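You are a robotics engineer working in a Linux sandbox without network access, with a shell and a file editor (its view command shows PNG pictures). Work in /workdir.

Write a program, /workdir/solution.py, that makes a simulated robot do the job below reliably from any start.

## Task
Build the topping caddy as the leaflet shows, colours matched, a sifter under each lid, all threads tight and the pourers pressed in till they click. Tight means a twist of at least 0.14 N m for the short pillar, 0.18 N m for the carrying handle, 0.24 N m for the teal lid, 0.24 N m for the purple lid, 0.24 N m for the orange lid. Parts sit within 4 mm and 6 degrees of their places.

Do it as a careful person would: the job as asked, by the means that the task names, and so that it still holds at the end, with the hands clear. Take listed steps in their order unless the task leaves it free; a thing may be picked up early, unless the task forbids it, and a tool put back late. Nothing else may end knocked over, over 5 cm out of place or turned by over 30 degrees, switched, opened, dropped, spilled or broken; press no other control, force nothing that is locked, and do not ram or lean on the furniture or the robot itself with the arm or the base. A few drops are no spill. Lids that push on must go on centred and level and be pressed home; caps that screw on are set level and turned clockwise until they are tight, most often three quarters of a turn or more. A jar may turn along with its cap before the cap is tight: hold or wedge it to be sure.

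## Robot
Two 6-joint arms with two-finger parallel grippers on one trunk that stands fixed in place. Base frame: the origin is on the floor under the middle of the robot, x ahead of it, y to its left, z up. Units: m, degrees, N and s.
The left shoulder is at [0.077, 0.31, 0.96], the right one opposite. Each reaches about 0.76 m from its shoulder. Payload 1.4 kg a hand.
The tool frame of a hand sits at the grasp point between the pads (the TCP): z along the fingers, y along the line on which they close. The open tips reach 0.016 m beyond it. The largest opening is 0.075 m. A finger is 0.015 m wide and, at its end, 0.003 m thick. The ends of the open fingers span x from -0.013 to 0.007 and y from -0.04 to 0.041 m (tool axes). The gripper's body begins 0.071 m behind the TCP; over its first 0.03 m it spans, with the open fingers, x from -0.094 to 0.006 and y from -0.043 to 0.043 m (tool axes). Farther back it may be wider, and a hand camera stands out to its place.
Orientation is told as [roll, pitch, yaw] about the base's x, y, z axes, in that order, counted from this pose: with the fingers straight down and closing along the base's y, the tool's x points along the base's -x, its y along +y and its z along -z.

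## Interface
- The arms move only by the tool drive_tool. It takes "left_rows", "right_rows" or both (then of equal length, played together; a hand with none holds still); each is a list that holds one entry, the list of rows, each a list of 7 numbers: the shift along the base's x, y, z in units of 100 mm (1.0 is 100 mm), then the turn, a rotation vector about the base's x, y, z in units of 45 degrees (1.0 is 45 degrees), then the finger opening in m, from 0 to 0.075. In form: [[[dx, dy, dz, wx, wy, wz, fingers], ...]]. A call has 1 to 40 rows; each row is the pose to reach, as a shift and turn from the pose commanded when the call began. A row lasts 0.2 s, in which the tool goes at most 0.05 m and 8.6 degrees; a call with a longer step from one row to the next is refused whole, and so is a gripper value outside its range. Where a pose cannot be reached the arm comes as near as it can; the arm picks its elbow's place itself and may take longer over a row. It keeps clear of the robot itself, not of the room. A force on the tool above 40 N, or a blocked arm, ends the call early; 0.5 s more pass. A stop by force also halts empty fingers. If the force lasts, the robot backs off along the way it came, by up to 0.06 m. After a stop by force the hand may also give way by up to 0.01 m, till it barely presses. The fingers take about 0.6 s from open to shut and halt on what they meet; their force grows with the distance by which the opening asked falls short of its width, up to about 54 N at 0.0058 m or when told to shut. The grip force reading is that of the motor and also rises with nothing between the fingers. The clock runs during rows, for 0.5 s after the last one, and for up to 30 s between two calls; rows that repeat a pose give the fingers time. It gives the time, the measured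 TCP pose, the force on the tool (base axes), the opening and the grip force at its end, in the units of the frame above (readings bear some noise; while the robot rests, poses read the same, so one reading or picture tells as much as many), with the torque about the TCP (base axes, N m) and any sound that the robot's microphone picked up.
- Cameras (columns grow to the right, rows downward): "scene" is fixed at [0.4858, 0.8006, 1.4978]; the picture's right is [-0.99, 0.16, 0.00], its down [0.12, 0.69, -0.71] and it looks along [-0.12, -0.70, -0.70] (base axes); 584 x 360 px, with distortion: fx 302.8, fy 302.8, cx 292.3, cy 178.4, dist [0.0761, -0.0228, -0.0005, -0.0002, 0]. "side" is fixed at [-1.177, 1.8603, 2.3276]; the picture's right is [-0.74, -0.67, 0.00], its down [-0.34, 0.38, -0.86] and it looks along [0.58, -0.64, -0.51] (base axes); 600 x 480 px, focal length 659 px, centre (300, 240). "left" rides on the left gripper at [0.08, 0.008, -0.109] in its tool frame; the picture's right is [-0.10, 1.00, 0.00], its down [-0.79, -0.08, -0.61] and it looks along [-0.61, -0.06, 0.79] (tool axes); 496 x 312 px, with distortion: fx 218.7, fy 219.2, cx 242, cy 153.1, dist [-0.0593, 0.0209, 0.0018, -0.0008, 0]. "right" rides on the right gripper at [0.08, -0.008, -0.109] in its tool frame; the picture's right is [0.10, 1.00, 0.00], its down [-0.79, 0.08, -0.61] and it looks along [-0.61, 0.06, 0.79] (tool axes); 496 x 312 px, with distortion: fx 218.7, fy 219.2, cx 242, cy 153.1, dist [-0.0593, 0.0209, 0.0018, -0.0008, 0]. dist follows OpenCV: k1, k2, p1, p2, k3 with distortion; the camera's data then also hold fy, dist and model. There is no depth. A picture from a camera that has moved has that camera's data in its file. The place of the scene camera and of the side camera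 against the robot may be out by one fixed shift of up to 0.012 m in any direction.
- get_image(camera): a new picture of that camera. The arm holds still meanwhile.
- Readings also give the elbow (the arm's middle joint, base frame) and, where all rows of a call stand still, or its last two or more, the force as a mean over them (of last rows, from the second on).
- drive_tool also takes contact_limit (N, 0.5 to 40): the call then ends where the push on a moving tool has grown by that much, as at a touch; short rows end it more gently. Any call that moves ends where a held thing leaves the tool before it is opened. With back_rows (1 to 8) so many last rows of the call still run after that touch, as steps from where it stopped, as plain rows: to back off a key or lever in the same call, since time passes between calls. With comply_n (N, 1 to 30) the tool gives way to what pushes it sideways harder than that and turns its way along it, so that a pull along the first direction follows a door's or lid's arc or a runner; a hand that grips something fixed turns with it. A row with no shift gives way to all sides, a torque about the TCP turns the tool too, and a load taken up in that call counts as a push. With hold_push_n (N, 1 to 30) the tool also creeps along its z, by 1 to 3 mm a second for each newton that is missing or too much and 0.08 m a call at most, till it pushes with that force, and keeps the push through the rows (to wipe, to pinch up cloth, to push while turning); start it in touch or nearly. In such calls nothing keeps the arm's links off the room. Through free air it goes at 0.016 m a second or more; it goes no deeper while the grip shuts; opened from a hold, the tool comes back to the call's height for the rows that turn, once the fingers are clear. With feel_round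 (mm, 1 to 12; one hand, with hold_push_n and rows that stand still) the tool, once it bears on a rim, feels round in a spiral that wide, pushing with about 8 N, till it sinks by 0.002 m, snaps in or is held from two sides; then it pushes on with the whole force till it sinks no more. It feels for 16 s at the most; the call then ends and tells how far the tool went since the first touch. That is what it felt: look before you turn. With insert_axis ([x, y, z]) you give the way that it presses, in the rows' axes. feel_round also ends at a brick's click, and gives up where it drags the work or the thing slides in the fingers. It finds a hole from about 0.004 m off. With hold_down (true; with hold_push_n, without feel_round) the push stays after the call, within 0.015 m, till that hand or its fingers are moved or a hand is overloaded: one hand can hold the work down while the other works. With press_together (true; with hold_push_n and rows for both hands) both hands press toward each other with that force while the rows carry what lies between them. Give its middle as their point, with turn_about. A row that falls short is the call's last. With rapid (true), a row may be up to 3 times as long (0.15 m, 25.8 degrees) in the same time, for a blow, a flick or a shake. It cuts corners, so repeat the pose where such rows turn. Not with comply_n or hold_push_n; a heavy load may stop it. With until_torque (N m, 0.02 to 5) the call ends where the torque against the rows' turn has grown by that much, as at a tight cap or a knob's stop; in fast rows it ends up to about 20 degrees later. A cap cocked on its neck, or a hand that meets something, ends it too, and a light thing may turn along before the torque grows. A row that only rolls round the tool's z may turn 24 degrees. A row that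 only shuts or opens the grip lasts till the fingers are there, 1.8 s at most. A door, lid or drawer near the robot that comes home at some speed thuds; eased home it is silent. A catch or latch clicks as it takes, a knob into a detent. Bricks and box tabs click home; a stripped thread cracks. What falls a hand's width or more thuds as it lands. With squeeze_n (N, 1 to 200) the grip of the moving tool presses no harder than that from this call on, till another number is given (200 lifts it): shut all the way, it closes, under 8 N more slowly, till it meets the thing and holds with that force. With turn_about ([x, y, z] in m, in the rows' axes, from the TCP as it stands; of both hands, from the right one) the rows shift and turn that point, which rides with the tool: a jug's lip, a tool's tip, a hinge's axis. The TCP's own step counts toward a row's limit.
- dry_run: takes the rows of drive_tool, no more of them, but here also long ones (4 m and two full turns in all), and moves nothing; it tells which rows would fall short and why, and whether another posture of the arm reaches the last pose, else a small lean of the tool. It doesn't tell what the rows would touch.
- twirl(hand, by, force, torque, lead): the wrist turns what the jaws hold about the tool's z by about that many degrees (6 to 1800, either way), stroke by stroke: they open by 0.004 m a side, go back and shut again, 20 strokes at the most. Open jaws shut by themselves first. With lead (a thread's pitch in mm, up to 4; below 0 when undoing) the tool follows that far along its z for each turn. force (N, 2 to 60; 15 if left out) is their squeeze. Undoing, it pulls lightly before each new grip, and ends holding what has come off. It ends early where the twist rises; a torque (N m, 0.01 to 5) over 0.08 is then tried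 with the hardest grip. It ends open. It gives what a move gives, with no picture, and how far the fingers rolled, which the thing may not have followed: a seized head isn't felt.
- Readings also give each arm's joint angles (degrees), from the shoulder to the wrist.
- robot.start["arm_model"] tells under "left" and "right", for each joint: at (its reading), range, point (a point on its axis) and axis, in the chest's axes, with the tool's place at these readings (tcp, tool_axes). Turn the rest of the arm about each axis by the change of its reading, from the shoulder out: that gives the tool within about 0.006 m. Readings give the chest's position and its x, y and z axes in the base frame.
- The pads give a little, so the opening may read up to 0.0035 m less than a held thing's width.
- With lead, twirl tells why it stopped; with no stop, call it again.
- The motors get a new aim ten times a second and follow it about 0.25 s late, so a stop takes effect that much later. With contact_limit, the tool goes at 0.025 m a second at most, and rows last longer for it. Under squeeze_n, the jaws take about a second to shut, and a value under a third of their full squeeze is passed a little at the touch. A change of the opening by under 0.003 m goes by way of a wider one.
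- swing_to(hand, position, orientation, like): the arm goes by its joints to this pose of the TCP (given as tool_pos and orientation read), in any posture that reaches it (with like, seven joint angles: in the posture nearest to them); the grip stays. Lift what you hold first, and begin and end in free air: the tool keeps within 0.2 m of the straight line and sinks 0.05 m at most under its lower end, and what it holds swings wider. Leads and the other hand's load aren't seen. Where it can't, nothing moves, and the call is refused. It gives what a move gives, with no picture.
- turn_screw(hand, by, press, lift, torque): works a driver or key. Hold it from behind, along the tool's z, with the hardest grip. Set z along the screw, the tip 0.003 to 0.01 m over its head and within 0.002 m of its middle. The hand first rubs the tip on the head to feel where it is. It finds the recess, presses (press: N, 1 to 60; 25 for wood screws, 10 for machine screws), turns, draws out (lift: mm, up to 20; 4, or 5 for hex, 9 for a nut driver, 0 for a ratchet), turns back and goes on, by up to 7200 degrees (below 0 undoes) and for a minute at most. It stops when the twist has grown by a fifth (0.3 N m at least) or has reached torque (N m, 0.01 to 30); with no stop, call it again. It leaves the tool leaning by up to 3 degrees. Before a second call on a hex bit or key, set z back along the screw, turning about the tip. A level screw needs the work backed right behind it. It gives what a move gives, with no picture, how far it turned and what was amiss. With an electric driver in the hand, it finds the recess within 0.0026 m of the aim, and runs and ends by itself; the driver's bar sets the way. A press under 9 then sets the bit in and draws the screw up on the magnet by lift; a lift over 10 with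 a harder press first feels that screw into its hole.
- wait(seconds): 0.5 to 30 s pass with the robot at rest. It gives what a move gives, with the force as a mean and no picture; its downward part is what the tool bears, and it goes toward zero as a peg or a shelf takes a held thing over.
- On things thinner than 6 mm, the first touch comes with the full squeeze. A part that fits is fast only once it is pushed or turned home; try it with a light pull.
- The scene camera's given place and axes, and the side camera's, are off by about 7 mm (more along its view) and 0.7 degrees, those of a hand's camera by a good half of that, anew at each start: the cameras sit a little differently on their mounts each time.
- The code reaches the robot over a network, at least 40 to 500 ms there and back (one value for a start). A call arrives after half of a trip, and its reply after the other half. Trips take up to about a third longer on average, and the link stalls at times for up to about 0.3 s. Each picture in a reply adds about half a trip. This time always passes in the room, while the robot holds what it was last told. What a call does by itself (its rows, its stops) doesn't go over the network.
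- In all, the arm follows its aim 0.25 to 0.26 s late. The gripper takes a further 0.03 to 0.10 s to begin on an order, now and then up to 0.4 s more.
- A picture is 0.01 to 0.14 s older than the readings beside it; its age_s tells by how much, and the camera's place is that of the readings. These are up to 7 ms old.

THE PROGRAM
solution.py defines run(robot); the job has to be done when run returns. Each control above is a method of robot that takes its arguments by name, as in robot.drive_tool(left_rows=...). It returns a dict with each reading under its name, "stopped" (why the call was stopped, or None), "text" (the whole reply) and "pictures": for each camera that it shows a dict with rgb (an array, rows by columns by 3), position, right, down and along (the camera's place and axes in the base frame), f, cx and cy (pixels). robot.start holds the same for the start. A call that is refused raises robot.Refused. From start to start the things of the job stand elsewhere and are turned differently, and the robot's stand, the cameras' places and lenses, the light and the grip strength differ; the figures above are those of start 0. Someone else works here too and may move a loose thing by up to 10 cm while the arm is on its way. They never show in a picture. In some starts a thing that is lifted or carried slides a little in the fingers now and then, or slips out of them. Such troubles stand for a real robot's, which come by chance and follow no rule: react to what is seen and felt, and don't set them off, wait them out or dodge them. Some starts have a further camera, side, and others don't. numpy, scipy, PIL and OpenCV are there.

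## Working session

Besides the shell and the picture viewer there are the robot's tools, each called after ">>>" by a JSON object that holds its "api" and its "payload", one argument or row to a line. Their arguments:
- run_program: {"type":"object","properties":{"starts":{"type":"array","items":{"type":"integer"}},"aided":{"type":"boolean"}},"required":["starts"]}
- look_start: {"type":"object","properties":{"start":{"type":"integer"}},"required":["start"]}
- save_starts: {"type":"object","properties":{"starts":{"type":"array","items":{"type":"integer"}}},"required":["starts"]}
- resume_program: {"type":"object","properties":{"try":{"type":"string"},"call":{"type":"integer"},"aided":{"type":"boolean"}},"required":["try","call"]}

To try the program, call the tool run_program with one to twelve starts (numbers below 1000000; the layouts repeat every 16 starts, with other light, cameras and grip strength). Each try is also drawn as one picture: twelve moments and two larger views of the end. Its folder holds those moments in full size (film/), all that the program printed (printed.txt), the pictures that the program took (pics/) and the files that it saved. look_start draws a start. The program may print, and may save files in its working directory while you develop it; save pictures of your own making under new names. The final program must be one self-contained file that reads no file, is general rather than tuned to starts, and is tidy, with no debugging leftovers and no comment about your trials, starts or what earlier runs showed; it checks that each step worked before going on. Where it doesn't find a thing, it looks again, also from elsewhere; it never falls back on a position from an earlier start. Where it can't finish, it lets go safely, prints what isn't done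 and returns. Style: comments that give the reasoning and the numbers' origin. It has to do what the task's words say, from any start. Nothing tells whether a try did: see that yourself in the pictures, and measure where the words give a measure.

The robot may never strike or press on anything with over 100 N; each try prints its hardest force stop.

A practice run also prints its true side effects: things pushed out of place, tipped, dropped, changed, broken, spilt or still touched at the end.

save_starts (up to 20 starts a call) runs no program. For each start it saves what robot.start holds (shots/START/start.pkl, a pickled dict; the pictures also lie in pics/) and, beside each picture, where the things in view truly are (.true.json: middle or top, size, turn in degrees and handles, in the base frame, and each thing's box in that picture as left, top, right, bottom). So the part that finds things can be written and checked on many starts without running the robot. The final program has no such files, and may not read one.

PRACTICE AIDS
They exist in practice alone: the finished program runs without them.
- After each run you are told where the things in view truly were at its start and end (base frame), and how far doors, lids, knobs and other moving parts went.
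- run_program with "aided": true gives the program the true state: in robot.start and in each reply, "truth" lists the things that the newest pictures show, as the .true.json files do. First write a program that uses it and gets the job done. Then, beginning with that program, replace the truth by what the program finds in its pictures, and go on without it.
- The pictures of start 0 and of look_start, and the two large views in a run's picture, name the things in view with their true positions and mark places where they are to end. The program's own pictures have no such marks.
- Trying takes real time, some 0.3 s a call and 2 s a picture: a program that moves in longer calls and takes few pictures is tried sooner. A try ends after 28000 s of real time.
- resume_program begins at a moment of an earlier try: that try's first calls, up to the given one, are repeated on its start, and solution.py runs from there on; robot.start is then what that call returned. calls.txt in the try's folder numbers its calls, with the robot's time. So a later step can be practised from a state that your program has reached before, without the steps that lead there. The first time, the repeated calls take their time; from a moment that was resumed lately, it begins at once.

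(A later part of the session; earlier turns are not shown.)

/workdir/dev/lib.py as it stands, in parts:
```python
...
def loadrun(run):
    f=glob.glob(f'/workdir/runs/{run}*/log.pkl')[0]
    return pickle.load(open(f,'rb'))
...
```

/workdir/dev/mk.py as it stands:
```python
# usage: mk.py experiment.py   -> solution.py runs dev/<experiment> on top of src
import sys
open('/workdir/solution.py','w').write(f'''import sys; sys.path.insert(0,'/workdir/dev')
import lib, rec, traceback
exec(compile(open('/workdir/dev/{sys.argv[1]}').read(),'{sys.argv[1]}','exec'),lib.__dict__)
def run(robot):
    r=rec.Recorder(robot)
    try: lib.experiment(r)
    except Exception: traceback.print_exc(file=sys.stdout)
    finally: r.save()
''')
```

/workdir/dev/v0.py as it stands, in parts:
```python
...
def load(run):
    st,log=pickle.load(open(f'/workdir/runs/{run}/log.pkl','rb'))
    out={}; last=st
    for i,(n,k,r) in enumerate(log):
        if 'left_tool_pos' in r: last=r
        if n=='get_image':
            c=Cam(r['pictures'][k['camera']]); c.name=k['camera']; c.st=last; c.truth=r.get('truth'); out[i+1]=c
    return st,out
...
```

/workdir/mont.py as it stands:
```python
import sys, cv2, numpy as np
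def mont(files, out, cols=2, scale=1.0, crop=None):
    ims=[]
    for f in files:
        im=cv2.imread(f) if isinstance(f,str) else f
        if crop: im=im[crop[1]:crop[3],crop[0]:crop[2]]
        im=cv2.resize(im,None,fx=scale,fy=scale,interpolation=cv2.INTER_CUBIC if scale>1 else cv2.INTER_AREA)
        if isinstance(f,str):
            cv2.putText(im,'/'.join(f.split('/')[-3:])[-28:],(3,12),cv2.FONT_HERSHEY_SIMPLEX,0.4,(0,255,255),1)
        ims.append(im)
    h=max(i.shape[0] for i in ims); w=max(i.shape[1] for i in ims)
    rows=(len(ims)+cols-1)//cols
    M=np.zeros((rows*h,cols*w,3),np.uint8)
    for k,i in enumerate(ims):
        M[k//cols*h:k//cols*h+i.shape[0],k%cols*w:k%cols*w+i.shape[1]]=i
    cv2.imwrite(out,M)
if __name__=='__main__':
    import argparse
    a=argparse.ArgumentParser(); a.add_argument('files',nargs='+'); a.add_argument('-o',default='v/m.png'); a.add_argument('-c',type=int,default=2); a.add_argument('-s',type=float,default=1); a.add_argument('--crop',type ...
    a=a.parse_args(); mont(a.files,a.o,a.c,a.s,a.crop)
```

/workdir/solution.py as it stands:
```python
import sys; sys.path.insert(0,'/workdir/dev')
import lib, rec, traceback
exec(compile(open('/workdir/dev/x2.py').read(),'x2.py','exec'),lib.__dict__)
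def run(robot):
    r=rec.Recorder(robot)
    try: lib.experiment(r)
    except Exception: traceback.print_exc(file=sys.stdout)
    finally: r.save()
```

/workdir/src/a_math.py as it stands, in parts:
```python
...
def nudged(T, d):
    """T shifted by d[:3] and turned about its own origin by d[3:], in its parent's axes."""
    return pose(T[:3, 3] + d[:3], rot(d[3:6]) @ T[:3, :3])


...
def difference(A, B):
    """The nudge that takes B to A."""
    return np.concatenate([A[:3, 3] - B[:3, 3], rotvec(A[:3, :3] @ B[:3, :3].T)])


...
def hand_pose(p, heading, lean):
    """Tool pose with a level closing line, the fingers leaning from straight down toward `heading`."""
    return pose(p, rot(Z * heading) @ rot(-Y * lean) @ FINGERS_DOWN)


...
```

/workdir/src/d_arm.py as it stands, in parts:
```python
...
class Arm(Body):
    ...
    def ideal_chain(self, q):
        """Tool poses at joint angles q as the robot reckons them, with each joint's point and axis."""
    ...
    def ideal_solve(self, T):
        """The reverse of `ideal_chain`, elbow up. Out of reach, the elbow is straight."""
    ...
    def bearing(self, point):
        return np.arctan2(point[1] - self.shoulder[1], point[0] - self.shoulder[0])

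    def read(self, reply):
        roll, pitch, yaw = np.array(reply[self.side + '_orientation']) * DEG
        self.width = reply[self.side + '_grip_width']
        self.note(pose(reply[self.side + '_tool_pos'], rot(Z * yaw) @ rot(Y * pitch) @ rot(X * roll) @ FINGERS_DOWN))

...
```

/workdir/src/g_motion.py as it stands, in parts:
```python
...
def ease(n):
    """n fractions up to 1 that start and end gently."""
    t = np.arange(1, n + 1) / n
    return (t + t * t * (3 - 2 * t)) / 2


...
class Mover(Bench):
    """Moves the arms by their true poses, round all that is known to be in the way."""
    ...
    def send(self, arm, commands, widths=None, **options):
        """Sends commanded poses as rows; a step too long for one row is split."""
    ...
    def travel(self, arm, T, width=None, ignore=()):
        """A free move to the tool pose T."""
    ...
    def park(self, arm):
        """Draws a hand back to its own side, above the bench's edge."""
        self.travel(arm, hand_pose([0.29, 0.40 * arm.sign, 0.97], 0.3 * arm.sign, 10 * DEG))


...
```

```bash
cd /workdir/dev; cat > an1.py <<'E'
from lib import *
np.set_printoptions(precision=2,floatmode='fixed')
R=pickle.load(open('/workdir/runs/007_start0/rec.pkl','rb'))
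for g in (0,1,5):
    r=R[g*13:g*13+13]; z=r[0][3]
    for j in (0,1,2,3,5):
        print('j',j+1,'cmd ',(np.array([r[0][4][j]]+[a[7][j] for a in r])-z[j])[:11]/DEG)
        print('    read',(np.array([z[j]]+[a[6][j] for a in r])-z[j])[:11]/DEG)
    print()
E
python3 an1.py; python3 - <<'E'
import pickle
st,log=pickle.load(open('/workdir/runs/007_start0/log.pkl','rb'))
for n,k,r in log[2:9]: print(len(k['left_rows'][0]),r['time_s'],r['left_tool_pos'],r['left_orientation'],r['left_wrist_force'],r['left_ft_torque'])
E
```

```text
j 1 cmd  [-0.05 -0.73 -0.04 -0.34 -0.74 -0.16 -0.73 -0.12 -0.81 -0.27 -0.50]
    read [ 0.00 -0.69 -0.31 -0.28 -0.56 -0.10 -0.64 -0.01 -0.69 -0.34 -0.49]
j 2 cmd  [0.43 1.55 0.51 0.87 1.12 1.30 1.49 0.88 0.87 0.54 0.49]
    read [0.00 1.11 0.64 0.67 0.81 0.79 1.18 1.07 0.87 0.60 0.68]
j 3 cmd  [-0.27 -0.83 -0.31 -0.15 -0.75 -0.16 -0.02  0.05 -0.21 -1.07 -1.15]
    read [ 0.00 -0.49 -0.32  0.14 -0.18 -0.04  0.06  0.17  0.07 -0.63 -0.99]
j 4 cmd  [-0.29 -0.62 -0.68 -0.40 -0.03 -0.92 -1.11 -1.23 -0.67  0.49  0.66]
    read [ 0.00 -0.26 -0.53 -0.77 -0.43 -0.89 -1.09 -1.49 -0.91  0.07  0.53]
j 6 cmd  [-0.13 -0.14  0.31 -0.30 -0.35  0.18 -0.29  0.17 -0.29  0.20 -0.45]
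    read [ 0.00 -0.09  0.21 -0.06 -0.14  0.18 -0.10  0.13 -0.22  0.22 -0.59]

j 1 cmd  [-0.15 -1.06 -1.12 -0.44 -1.15 -0.37 -0.97 -0.36 -0.18  0.24  0.37]
    read [ 0.00 -0.64 -0.98 -0.27 -1.02 -0.32 -0.84 -0.64 -0.20  0.08  0.09]
j 2 cmd  [ 0.46  0.68 -0.05 -0.19  0.43 -0.46 -0.71  0.06 -0.97 -1.25 -0.41]
    read [ 0.00  0.41  0.27  0.06  0.09 -0.06 -0.65  0.10 -0.41 -1.00 -0.67]
j 3 cmd  [-0.46 -0.82 -0.33 -0.05  0.04  0.11  0.16 -0.26  0.50 -0.27 -0.57]
    read [ 0.00 -0.54 -0.40 -0.21 -0.05 -0.03  0.15 -0.43 -0.07 -0.23 -0.39]
j 4 cmd  [0.28 0.90 0.37 0.20 0.10 0.59 0.11 0.77 0.27 1.38 1.59]
    read [0.00 0.63 0.32 0.26 0.25 0.70 0.19 0.83 0.57 1.23 1.36]
j 6 cmd  [-0.12 -1.05 -0.34 -0.73 -0.96 -0.40 -0.80 -0.30 -0.60  0.10 -0.39]
    read [ 0.00 -0.95 -0.54 -0.48 -0.81 -0.50 -0.78 -0.51 -0.62 -0.01 -0.37]

j 1 cmd  [ 0.01  0.25  0.54 -0.16 -0.23 -0.14  0.34 -0.21 -0.29  1.08  0.54]
    read [ 0.00  0.06  0.43  0.01 -0.14 -0.19  0.14 -0.11 -0.40  0.83  0.62]
j 2 cmd  [ 0.41  0.68 -0.02 -0.13 -0.23  0.48  0.82  0.17  0.14 -0.09 -0.27]
    read [ 0.00  0.43  0.17  0.17  0.02 -0.12  0.39  0.27  0.23  0.17  0.01]
j 3 cmd  [-0.49 -0.79 -0.25 -0.59 -0.23  0.10 -0.54  0.06  0.11  0.54  0.73]
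    read [ 0.00 -0.53 -0.10 -0.24 -0.20  0.47 -0.15  0.11  0.35  0.60  0.82]
j 4 cmd  [ 0.27  0.44 -0.11  0.61  0.47 -0.16  0.41 -0.22  0.15 -0.87 -1.06]
    read [ 0.00  0.45 -0.25  0.25  0.30 -0.48  0.14 -0.35 -0.09 -0.68 -1.01]
j 6 cmd  [-0.06 -0.12  0.35 -0.35  0.11 -0.50 -0.04 -0.60  0.05  0.78  0.21]
    read [ 0.00 -0.15  0.26 -0.23  0.10 -0.30 -0.01 -0.54 -0.25  0.69  0.17]

15 8.4 [0.4096, 0.1911, 0.9285] [-0.1, -58.0, -45.6] [0.6, 0.6, 0.8] [0.04, 0.06, 0.04]
2 9.6 [0.4128, 0.1935, 0.9263] [-1.0, -58.0, -44.7] [-0.9, 0.1, -0.3] [0.0, 0.01, 0.02]
2 10.9 [0.4125, 0.1918, 0.9284] [-0.5, -58.3, -45.1] [0.7, 0.8, -0.2] [0.02, 0.02, -0.01]
2 12.2 [0.4113, 0.1926, 0.9257] [-0.1, -58.0, -45.4] [1.7, 0.5, 0.9] [0.0, 0.02, -0.04]
2 13.4 [0.4114, 0.1923, 0.9267] [-0.9, -58.2, -45.1] [-1.8, -0.3, -0.7] [0.02, -0.02, 0.03]
2 14.7 [0.4124, 0.192, 0.9261] [0.0, -58.0, -45.3] [-0.4, -0.5, -0.5] [0.0, -0.03, -0.01]
2 16.1 [0.4122, 0.193, 0.9246] [-0.8, -58.2, -45.0] [-0.3, -0.2, 1.2] [0.03, 0.07, 0.02]
```

```bash
cd /workdir/dev; cat > x2.py <<'E'
def experiment(r):
    b=Mover(r); arm=b.left; np.set_printoptions(precision=2,floatmode='fixed',linewidth=250)
    b.park(arm)
    P=np.array([.44,.1,.93]); T=hand_pose(P,arm.bearing(P),40*DEG); b.travel(arm,T)
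    z=arm.joints.copy(); c=arm.ideal_solve(arm.command); print('e',(c-z)/DEG)
    for i in range(3):
        b.send(arm,[arm.command]*3); print('still',(arm.joints-z)/DEG)
    for j in (0,1,3):
        z=arm.joints.copy(); out=[]; print('joint',j+1,'e',(c-z)[j]/DEG)
        for s in [1]*14+[-1]*14:
            c[j]+=s*.08*DEG; b.send(arm,arm.ideal_chain(c[None])[0]); out.append((arm.joints-z)/DEG)
        for row in np.array(out).T:
            if np.abs(row).max()>.04: print(row)
            else: print('-')
    # smooth ramps, all joints
    for n in (10,):
        out=[]
        for s in [1]*8+[-1]*8:
            c1=c+s*1.0*DEG; b.send(arm,arm.ideal_chain(c+ease(n)[:,None]*(c1-c))[0]); c=c1; out.append((c-arm.joints)/DEG)
        print('ramp',n); print(np.array(out).T)
E
python3 mk.py x2.py
```

```text
(no output)
```

>>> {"api": "run_program", "payload": {
  "starts": [0],
  "aided": true
}}

```text
start 0: the program ran to its end; ended at 148 s after 105 calls; force stops 0; side effects: none; picture: runs/008_start0/film.png
truly, at the start (base frame, m): caddy base middle [0.478, 0.062, 0.757], turned -89.0 degrees; guard plate middle [0.588, 0.402, 0.751], turned -92.0 degrees; green cruet middle [0.737, -0.113, 0.807], turned -141.0 degrees; red cruet middle [0.732, -0.255, 0.807], turned -139.0 degrees; yellow cruet middle [0.621, -0.153, 0.807], turned -144.0 degrees; teal shaker middle [0.45, 0.37, 0.784], turned -65.0 degrees; sifter insert middle [0.342, 0.268, 0.749], turned -85.0 degrees; purple shaker middle [0.449, 0.497, 0.784], turned -83.0 degrees; sifter insert middle [0.349, 0.351, 0.749], turned -70.0 degrees; orange shaker middle [0.423, 0.251, 0.784], turned -62.0 degrees; sifter insert middle [0.371, 0.483, 0.749], turned -46.0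 degrees; short pillar middle [0.449, -0.102, 0.768], turned -113.0 degrees; carrying handle middle [0.535, -0.32, 0.813], turned -90.0 degrees; green pourer middle [0.535, -0.26, 0.776], turned -90.0 degrees; red pourer middle [0.535, -0.14, 0.776], turned -90.0 degrees; yellow pourer middle [0.535, -0.2, 0.776], turned -90.0 degrees
truly, at the end (base frame, m): caddy base middle [0.478, 0.062, 0.757], turned -89.0 degrees; guard plate middle [0.588, 0.402, 0.751], turned -92.0 degrees; green cruet middle [0.737, -0.113, 0.807], turned -141.0 degrees; red cruet middle [0.732, -0.255, 0.807], turned -139.0 degrees; yellow cruet middle [0.621, -0.153, 0.807], turned -144.0 degrees; teal shaker middle [0.45, 0.37, 0.784], turned -65.0 degrees; sifter insert middle [0.342, 0.268, 0.749], turned -85.0 degrees; purple shaker middle [0.449, 0.497, 0.784], turned -83.0 degrees; sifter insert middle [0.349, 0.351, 0.749], turned -70.0 degrees; orange shaker middle [0.423, 0.251, 0.784], turned -62.0 degrees; sifter insert middle [0.371, 0.483, 0.749], turned -46.0 degrees; short pillar middle [0.449, -0.102, 0.768], turned -113.0 degrees; carrying handle middle [0.535, -0.32, 0.813], turned -90.0 degrees; green pourer middle [0.535, -0.26, 0.776], turned -90.0 degrees; red pourer middle [0.535, -0.14, 0.776], turned -90.0 degrees; yellow pourer middle [0.535, -0.2, 0.776], turned -90.0 degrees
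13  0.10  0.03  0.11 -0.05 -0.04 -0.02 -0.04 -0.12]
[-0.02  0.05  0.23  0.41  0.39  0.47  0.51  0.77  0.85  0.93  1.16  1.11  1.11  1.11  1.08  1.09  1.10  1.10  1.09  1.09  1.03  1.03  1.07  1.01  1.00  0.87  0.86  0.52]
[ 0.03  0.02 -0.09 -0.10 -0.12 -0.04 -0.07 -0.27 -0.30 -0.23 -0.25 -0.18 -0.18 -0.14 -0.06 -0.09 -0.16 -0.16 -0.24 -0.46 -0.27 -0.22 -0.33 -0.17 -0.39 -0.40 -0.41 -0.38]
[-0.11 -0.16  0.16  0.09  0.13 -0.12 -0.14  0.11  0.06 -0.10 -0.00 -0.14 -0.14 -0.06 -0.12 -0.09  0.06  0.06  0.25  0.37 -0.06 -0.11  0.07 -0.04  0.20  0.33  0.36  0.26]
[-0.07 -0.09 -0.16 -0.19 -0.17 -0.19 -0.17  0.07  0.16 -0.12 -0.04 -0.04 -0.04 -0.01 -0.02 -0.04 -0.04 -0.04 -0.04 -0.05  0.13  0.15  0.14  0.10  0.11  0.12  0.04 -0.04]
[-0.08 -0.11 -0.07 -0.10 -0.08 -0.10 -0.09 -0.02 -0.04 -0.26 -0.16 -0.16 -0.16 -0.13 -0.13 -0.16 -0.16 -0.16 -0.15 -0.17 -0.08 -0.05 -0.06 -0.11 -0.10 -0.09 -0.18 -0.17]
joint 4 e -0.09000784486978183
[ 0.02  0.03 -0.03  0.09  0.08  0.11  0.22  0.09  0.09  0.07  0.04  0.04 -0.04  0.00  0.00  0.00 -0.02 -0.02  0.10  0.10  0.10  0.09  0.06  0.06  0.21  0.11  0.12  0.12]
[-0.01 -0.11 -0.25 -0.26 -0.28 -0.30 -0.27 -0.30 -0.31 -0.30 -0.18 -0.19 -0.29 -0.25 -0.25 -0.17 -0.19 -0.19 -0.24 -0.16 -0.16 -0.16 -0.20 -0.20 -0.28 -0.24 -0.26 -0.26]
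[0.01 0.01 0.23 0.22 0.29 0.37 0.46 0.50 0.49 0.53 0.12 0.10 0.22 0.29 0.29 0.18 0.10 0.10 0.16 0.05 0.05 0.07 0.07 0.07 0.01 0.01 0.03 0.03]
[-0.00  0.10  0.12  0.14  0.09 -0.07  0.10  0.09  0.12  0.07  0.76  0.78  0.66  0.65  0.65  0.79  0.88  0.88  0.37  0.51  0.51  0.49  0.43  0.43  0.17  0.13  0.13  0.13]
[ 0.01  0.02 -0.06  0.06  0.05  0.07  0.07  0.05  0.05  0.05 -0.08 -0.08 -0.07 -0.10 -0.10 -0.10 -0.06 -0.06 -0.00 -0.00 -0.00  0.05  0.04  0.04  0.17  0.11  0.11  0.11]
[0.02 0.02 0.06 0.07 0.07 0.08 0.09 0.07 0.07 0.06 0.03 0.03 0.05 0.00 0.00 0.00 0.06 0.06 0.00 0.00 0.00 0.07 0.05 0.05 0.09 0.01 0.02 0.02]
ramp 10
[[ 0.06  0.19  0.14  0.17 -0.01  0.16  0.01  0.20 -0.15 -0.09 -0.01 -0.26 -0.09 -0.11 -0.10 -0.12]
 [ 0.34  0.39  0.42  0.18  0.32  0.22  0.25  0.37 -0.24 -0.34 -0.29 -0.42 -0.33 -0.29 -0.34 -0.48]
 [-0.06 -0.11 -0.17 -0.04 -0.24  0.12  0.09 -0.13  0.10  0.13  0.10  0.11 -0.10 -0.08 -0.01  0.56]
 [-0.05  0.42  0.09  0.41  0.11  0.23  0.18  0.30 -0.17 -0.42 -0.14 -0.33 -0.16 -0.15  0.17 -0.74]
 [ 0.14  0.22  0.25  0.24 -0.06  0.29  0.08  0.37 -0.04 -0.29 -0.11 -0.46 -0.12 -0.20 -0.08 -0.09]
 [-0.00  0.24  0.17  0.40 -0.07  0.33  0.02  0.30 -0.08 -0.23 -0.09 -0.38 -0.24 -0.05 -0.05 -0.33]]
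```

```bash
cd /workdir/dev; head -14 ../runs/008_start0/printed.txt; cat > an2.py <<'E'
from lib import *
np.set_printoptions(precision=2,floatmode='fixed')
st,log=loadrun('008_start0')
class F: start=st
b=Mover(F()); a=b.left; C=a.command; E=[]
for n,k,r in log:
    row=np.array(k['left_rows'][0][-1]); C=nudged(C,row[:6]*np.repeat([.1,45*DEG],3)); a.read(r); E.append(difference(C,a.reading)/np.repeat([MM,DEG],3))
E=np.array(E)
print(E[1:35].T); print(E[-16:].T)
E
python3 an2.py
```

```text
e [ 0.24  0.16 -0.24  0.01  0.20  0.03]
still [-0.01  0.01 -0.04  0.03 -0.00 -0.01]
still [ 0.01  0.02 -0.05  0.03  0.00  0.01]
still [ 0.01  0.02 -0.05  0.03  0.00  0.01]
joint 1 e 0.2302877346911291
[0.18 0.25 0.29 0.43 0.39 0.44 0.51 0.70 0.73 0.73 0.83 1.01 1.22 1.20 1.04 1.15 0.93 1.00 0.88 0.89 0.72 0.72 0.78 0.68 0.53 0.57 0.36 0.36]
[ 0.03  0.03  0.02 -0.07 -0.05 -0.06 -0.04 -0.01  0.01 -0.00  0.03  0.00 -0.00 -0.00 -0.05 -0.07 -0.00 -0.02  0.01  0.01 -0.03 -0.00  0.01  0.02  0.01 -0.01 -0.04 -0.04]
[-0.04 -0.06 -0.07 -0.03 -0.03 -0.04 -0.07 -0.01 -0.03 -0.04 -0.19 -0.07  0.01 -0.02 -0.03 -0.01 -0.04 -0.06 -0.10 -0.13 -0.13 -0.09 -0.10 -0.09 -0.01  0.02  0.03  0.03]
[ 0.01  0.03  0.05 -0.00 -0.02  0.00  0.01 -0.08 -0.08 -0.06  0.15 -0.13 -0.20 -0.18 -0.12 -0.12 -0.16 -0.11 -0.11 -0.08 -0.04 -0.11 -0.11 -0.13 -0.20 -0.21 -0.19 -0.19]
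[ 0.01  0.06  0.05 -0.18 -0.21 -0.17 -0.13 -0.07 -0.12 -0.12 -0.01  0.11  0.18  0.16  0.02  0.20  0.02  0.17  0.09  0.10 -0.01  0.05  0.34  0.18  0.14  0.27  0.20  0.20]
[ 0.14  0.19  0.30  0.02 -0.01  0.03  0.08  0.15  0.10  0.10 -0.13  0.01  0.09  0.08  0.03  0.11  0.03  0.08 -0.02 -0.01 -0.14 -0.06  0.29  0.21  0.17  0.20  0.12  0.12]
joint 2 e 0.18081199114232677
[-0.01 -0.04 -0.10 -0.13 -0.11 -0.14 -0.11 -0.04  0.04 -0.24 -0.11 -0.11 -0.11 -0.07 -0.18 -0.11 -0.11 -0.11 -0.10 -0.13  0.10  0.03  0.11 -0.05 -0.04 -0.02 -0.04 -0.12]
[-0.02  0.05  0.23  0.41  0.39  0.47  0.51  0.77  0.85  0.93  1.16  1.11  1.11  1.11  1.08  1.09  1.10  1.10  1.09  1.09  1.03  1.03  1.07  1.01  1.00  0.87  0.86  0.52]
[[ 0.37  0.27  0.27  0.27  0.49  0.41  0.33  0.74  0.26  0.17 -0.02  0.30  0.11 -0.18 -0.27 -0.46  0.05 -0.34 -0.35  0.24 -0.27  0.12 -0.09  0.20  0.08  0.27  0.46  0.54  0.43  0.81  0.49  0.77  0.53  0.19]
 [-1.59 -1.59 -1.49 -1.49 -0.72 -0.85 -0.98 -0.21 -0.94 -1.17 -1.29 -0.62 -0.85 -1.37 -1.70 -1.03 -0.35 -0.98 -1.25 -0.43 -0.80 -0.17 -0.25  0.38 -0.09  0.33  0.76  0.99  0.52  0.95  0.18  0.71  0.93  0.86]
 [ 0.28  0.18  0.18  0.18  0.18  0.08 -0.02 -0.52 -0.42 -0.52 -0.52 -0.12 -0.12 -0.22 -0.42 -0.52 -0.22 -0.32 -0.62 -0.62 -0.42 -0.62 -0.62 -0.72 -0.92 -0.62 -0.62 -0.52 -0.22 -0.22 -0.32 -0.32 -1.09 -1.37]
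 [ 0.09  0.09  0.09  0.09  0.15  0.15  0.22  0.27  0.27  0.27  0.27  0.27  0.27  0.27  0.02  0.11  0.11  0.11  0.18  0.11  0.18  0.11  0.11  0.11  0.11  0.11  0.11  0.18  0.18  0.11  0.11  0.11  0.19  0.23]
 [-0.12 -0.12 -0.12 -0.12 -0.15 -0.15 -0.19 -0.10 -0.10 -0.10 -0.10 -0.10 -0.10 -0.10 -0.08  0.09  0.09  0.09  0.06  0.09  0.06  0.10  0.10  0.10  0.10  0.10  0.10  0.06  0.06  0.10  0.10  0.10  0.26  0.33]
 [-0.09 -0.09 -0.09 -0.09 -0.10 -0.18 -0.30  0.12  0.04 -0.04 -0.12 -0.10 -0.08 -0.16 -0.03 -0.11 -0.09 -0.17 -0.13 -0.11 -0.07 -0.05  0.03  0.11  0.19  0.17 -0.15 -0.01 -0.03 -0.01 -0.03  0.05  0.15  0.15]]
[[ 0.19 -1.69 -0.12 -1.84  0.40 -2.02 -1.47 -1.17  0.93  1.28  0.30  1.46  1.68  1.31 -0.01  0.57]
 [-0.10 -0.09 -0.35  0.22 -0.29  0.81  1.22  0.42  0.42 -0.99 -0.39 -0.08 -0.45 -0.49  0.60  0.71]
 [-1.89 -2.71 -1.94 -1.48 -0.88 -2.04 -1.94 -1.57  1.06  1.76  1.42  2.42  2.96  2.69  2.11  1.48]
 [ 0.21  0.39  0.28  0.30  0.08  0.42  0.35  0.52 -0.18 -0.50 -0.23 -0.52 -0.28 -0.39 -0.11 -0.19]
 [ 0.14  0.57  0.22  0.43  0.17  0.37  0.39  0.24 -0.24 -0.40 -0.23 -0.39 -0.51 -0.38 -0.14 -0.65]
 [ 0.03  0.13  0.13  0.29 -0.07  0.25  0.03  0.19  0.07 -0.23 -0.11 -0.29 -0.17 -0.04  0.01 -0.19]]
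```

```bash
cd /workdir/dev; cat > an2.py <<'E'
from lib import *
np.set_printoptions(precision=2,floatmode='fixed')
st,log=loadrun('008_start0')
class F: start=st
b=Mover(F()); a=b.left; C=a.command; E=[]
for i,(n,k,r) in enumerate(log):
    row=np.array(k['left_rows'][0][-1]); C=nudged(C,row[:6]*np.repeat([.1,45*DEG],3)); a.read(r)
    if 3<i<22 or 32<i<42 or i>96: print(i,r['time_s'],r['left_tool_pos'],r['left_orientation'],np.delete(r['left_joint angles'],2),a.joints/DEG,a.ideal_solve(C)/DEG)
E
python3 an2.py
```

```text
4 10.7 [0.4395, 0.0997, 0.9254] [-0.5, -39.5, -27.3] [ 27.70  11.10 111.20  18.20  89.80   0.30] [ 27.71  11.17 111.15  18.17  89.76   0.32] [ 27.94  11.31 110.97  18.16  89.95   0.35]
5 11.8 [0.439, 0.0984, 0.9254] [-0.6, -39.5, -27.3] [ 27.90  11.10 111.20  18.20  89.80   0.40] [ 27.89  11.20 111.11  18.18  89.77   0.45] [ 28.02  11.31 110.97  18.16  89.95   0.35]
6 12.8 [0.4388, 0.098, 0.9255] [-0.6, -39.5, -27.3] [ 27.90  11.10 111.10  18.20  89.80   0.50] [ 27.96  11.20 111.10  18.20  89.82   0.51] [ 28.10  11.31 110.97  18.16  89.95   0.35]
7 13.9 [0.4386, 0.0976, 0.9256] [-0.7, -39.5, -27.2] [ 28.00  11.20 111.10  18.20  89.80   0.60] [ 28.00  11.19 111.08  18.22  89.81   0.62] [ 28.18  11.31 110.97  18.16  89.95   0.35]
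8 14.9 [0.4379, 0.0963, 0.9261] [-0.7, -39.6, -27.7] [ 28.20  11.10 111.10  18.20  89.60   0.30] [ 28.14  11.10 111.13  18.17  89.58   0.34] [ 28.26  11.31 110.97  18.16  89.95   0.35]
9 16.0 [0.4381, 0.0965, 0.926] [-0.7, -39.6, -27.7] [ 28.10  11.20 111.10  18.20  89.60   0.30] [ 28.10  11.12 111.12  18.16  89.55   0.31] [ 28.34  11.31 110.97  18.16  89.95   0.35]
10 17.1 [0.4379, 0.0962, 0.9261] [-0.7, -39.6, -27.7] [ 28.20  11.10 111.10  18.20  89.60   0.30] [ 28.15  11.11 111.11  18.18  89.59   0.35] [ 28.42  11.31 110.97  18.16  89.95   0.35]
11 18.2 [0.4378, 0.0958, 0.9261] [-0.7, -39.6, -27.7] [ 28.20  11.10 111.10  18.20  89.60   0.40] [ 28.22  11.13 111.09  18.18  89.63   0.40] [ 28.50  11.31 110.97  18.16  89.95   0.35]
12 19.3 [0.4372, 0.0946, 0.9257] [-0.7, -39.6, -27.8] [ 28.40  11.20 111.10  18.20  89.70   0.40] [ 28.41  11.16 111.14  18.09  89.69   0.47] [ 28.58  11.31 110.97  18.16  89.95   0.35]
13 20.4 [0.4371, 0.0943, 0.9257] [-0.7, -39.6, -27.9] [ 28.40  11.20 111.10  18.10  89.70   0.40] [ 28.44  11.18 111.13  18.09  89.65   0.42] [ 28.66  11.31 110.97  18.16  89.95   0.35]
14 21.4 [0.4371, 0.0943, 0.9258] [-0.7, -39.6, -27.9] [ 28.40  11.20 111.10  18.20  89.70   0.40] [ 28.44  11.17 111.11  18.12  89.65   0.42] [ 28.74  11.31 110.97  18.16  89.95   0.35]
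15 22.5 [0.4369, 0.0941, 0.926] [-0.4, -39.5, -28.3] [ 28.60  11.20 111.10  18.20  89.80   0.20] [ 28.55  11.20 110.97  18.33  89.76   0.19] [ 28.82  11.31 110.97  18.16  89.95   0.35]
16 23.7 [0.4368, 0.0929, 0.9261] [-0.4, -39.7, -28.3] [ 28.70  11.20 111.10  18.10  89.80   0.30] [ 28.72  11.17 111.08  18.04  89.87   0.33] [ 28.90  11.31 110.97  18.16  89.95   0.35]
17 24.8 [0.436, 0.0917, 0.9258] [-0.4, -39.7, -28.4] [ 28.90  11.20 111.00  18.10  89.90   0.40] [ 28.93  11.17 111.16  17.97  89.94   0.41] [ 28.98  11.31 110.97  18.16  89.95   0.35]
18 26.0 [0.4361, 0.0918, 0.9259] [-0.4, -39.7, -28.4] [ 28.90  11.20 111.10  18.10  89.90   0.40] [ 28.91  11.17 111.13  18.00  89.93   0.39] [ 29.06  11.31 110.97  18.16  89.95   0.35]
19 27.1 [0.4364, 0.0926, 0.9262] [-0.5, -39.7, -28.3] [ 28.80  11.10 111.10  18.10  89.80   0.40] [ 28.75  11.12 111.12  18.06  89.79   0.35] [ 28.98  11.31 110.97  18.16  89.95   0.35]
20 28.2 [0.4361, 0.0923, 0.9262] [-0.4, -39.7, -28.3] [ 28.80  11.10 111.10  18.10  89.90   0.40] [ 28.86  11.10 111.15  18.05  89.96   0.43] [ 28.90  11.31 110.97  18.16  89.95   0.35]
21 29.3 [0.4369, 0.0932, 0.926] [-0.5, -39.7, -28.2] [ 28.60  11.20 111.10  18.10  89.80   0.30] [ 28.65  11.17 111.11  18.02  89.79   0.34] [ 28.82  11.31 110.97  18.16  89.95   0.35]
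33 42.2 [0.4392, 0.0973, 0.9261] [-0.4, -39.8, -27.6] [ 28.00  11.10 111.20  17.90  89.90   0.30] [ 28.06  11.11 111.21  17.88  89.90   0.35] [ 27.94  11.39 110.97  18.16  89.95   0.35]
34 43.3 [0.4395, 0.0974, 0.9258] [-0.4, -39.8, -27.6] [ 28.00  11.20 111.20  17.80  89.80   0.30] [ 28.02  11.18 111.20  17.82  89.87   0.33] [ 27.94  11.47 110.97  18.16  89.95   0.35]
35 44.4 [0.4389, 0.0979, 0.9245] [-0.5, -39.4, -27.5] [ 27.90  11.40 111.10  18.10  89.80   0.30] [ 27.97  11.36 111.09  18.15  89.80   0.36] [ 27.94  11.55 110.97  18.16  89.95   0.35]
36 45.5 [0.4392, 0.098, 0.9234] [-0.5, -39.3, -27.5] [ 27.90  11.50 111.10  18.00  89.80   0.30] [ 27.93  11.55 111.08  18.08  89.78   0.34] [ 27.94  11.63 110.97  18.16  89.95   0.35]
37 46.5 [0.4391, 0.0979, 0.9236] [-0.5, -39.3, -27.5] [ 27.90  11.50 111.10  18.00  89.80   0.30] [ 27.96  11.52 111.06  18.12  89.79   0.35] [ 27.94  11.71 110.97  18.16  89.95   0.35]
38 47.6 [0.4396, 0.0978, 0.9231] [-0.5, -39.4, -27.5] [ 27.90  11.60 111.10  17.90  89.80   0.30] [ 27.93  11.60 111.14  17.87  89.77   0.33] [ 27.94  11.79 110.97  18.16  89.95   0.35]
39 48.6 [0.4397, 0.0976, 0.923] [-0.5, -39.4, -27.5] [ 27.90  11.60 111.10  17.80  89.80   0.30] [ 27.95  11.64 111.10  17.85  89.79   0.35] [ 27.94  11.87 110.97  18.16  89.95   0.35]
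40 50.0 [0.4397, 0.0977, 0.9219] [-0.3, -39.1, -27.5] [ 28.00  11.90 110.80  18.20  90.00   0.30] [ 28.03  11.90 110.90  18.10  90.04   0.41] [ 27.94  11.95 110.97  18.16  89.95   0.35]
41 51.0 [0.4398, 0.0973, 0.9216] [-0.2, -39.1, -27.6] [ 28.00  12.00 110.80  18.10  90.00   0.30] [ 28.11  11.98 110.88  18.04  90.12   0.39] [ 27.94  12.03 110.97  18.16  89.95   0.35]
97 127.9 [0.3548, 0.1108, 0.8329] [4.5, -19.0, -27.3] [ 35.10  18.60 117.90  25.40  97.00   7.40] [ 35.09  18.56 117.86  25.32  96.99   7.42] [ 34.94  18.31 117.97  25.16  96.95   7.35]
98 130.8 [0.3671, 0.1085, 0.8431] [3.7, -21.5, -27.0] [ 34.00  17.60 116.90  24.50  96.20   6.50] [ 34.03  17.66 116.84  24.57  96.25   6.58] [ 33.94  17.31 116.97  24.16  95.95   6.35]
99 133.7 [0.3806, 0.1048, 0.8551] [2.6, -24.6, -27.0] [ 32.90  16.60 115.90  23.30  95.00   5.40] [ 32.96  16.60 115.86  23.30  95.06   5.43] [ 32.94  16.31 115.97  23.16  94.95   5.35]
100 136.5 [0.3918, 0.102, 0.8665] [2.0, -27.2, -26.9] [ 32.20  15.70 114.90  22.50  94.40   4.70] [ 32.20  15.73 114.85  22.48  94.41   4.73] [ 31.94  15.31 114.97  22.16  93.95   4.35]
101 139.4 [0.4037, 0.1005, 0.8791] [1.0, -30.1, -26.9] [ 31.00  14.60 114.10  21.30  93.10   3.60] [ 31.03  14.64 114.07  21.32  93.07   3.58] [ 30.94  14.31 113.97  21.16  92.95   3.35]
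102 142.2 [0.4159, 0.0993, 0.8932] [0.6, -33.1, -27.2] [ 30.00  13.60 113.00  20.30  92.20   2.40] [ 30.05  13.60 113.05  20.30  92.16   2.39] [ 29.94  13.31 112.97  20.16  91.95   2.35]
103 145.1 [0.4287, 0.0976, 0.9083] [0.0, -36.4, -27.3] [ 29.00  12.60 112.00  18.90  91.10   1.40] [ 29.04  12.65 111.98  18.98  91.03   1.40] [ 28.94  12.31 111.97  19.16  90.95   1.35]
104 147.9 [0.4392, 0.0975, 0.9241] [-0.5, -38.9, -27.2] [ 28.10  11.80 110.50  18.90  90.10   0.70] [ 28.06  11.80 110.40  18.90  90.04   0.67] [ 27.94  11.31 110.97  18.16  89.95   0.35]
```

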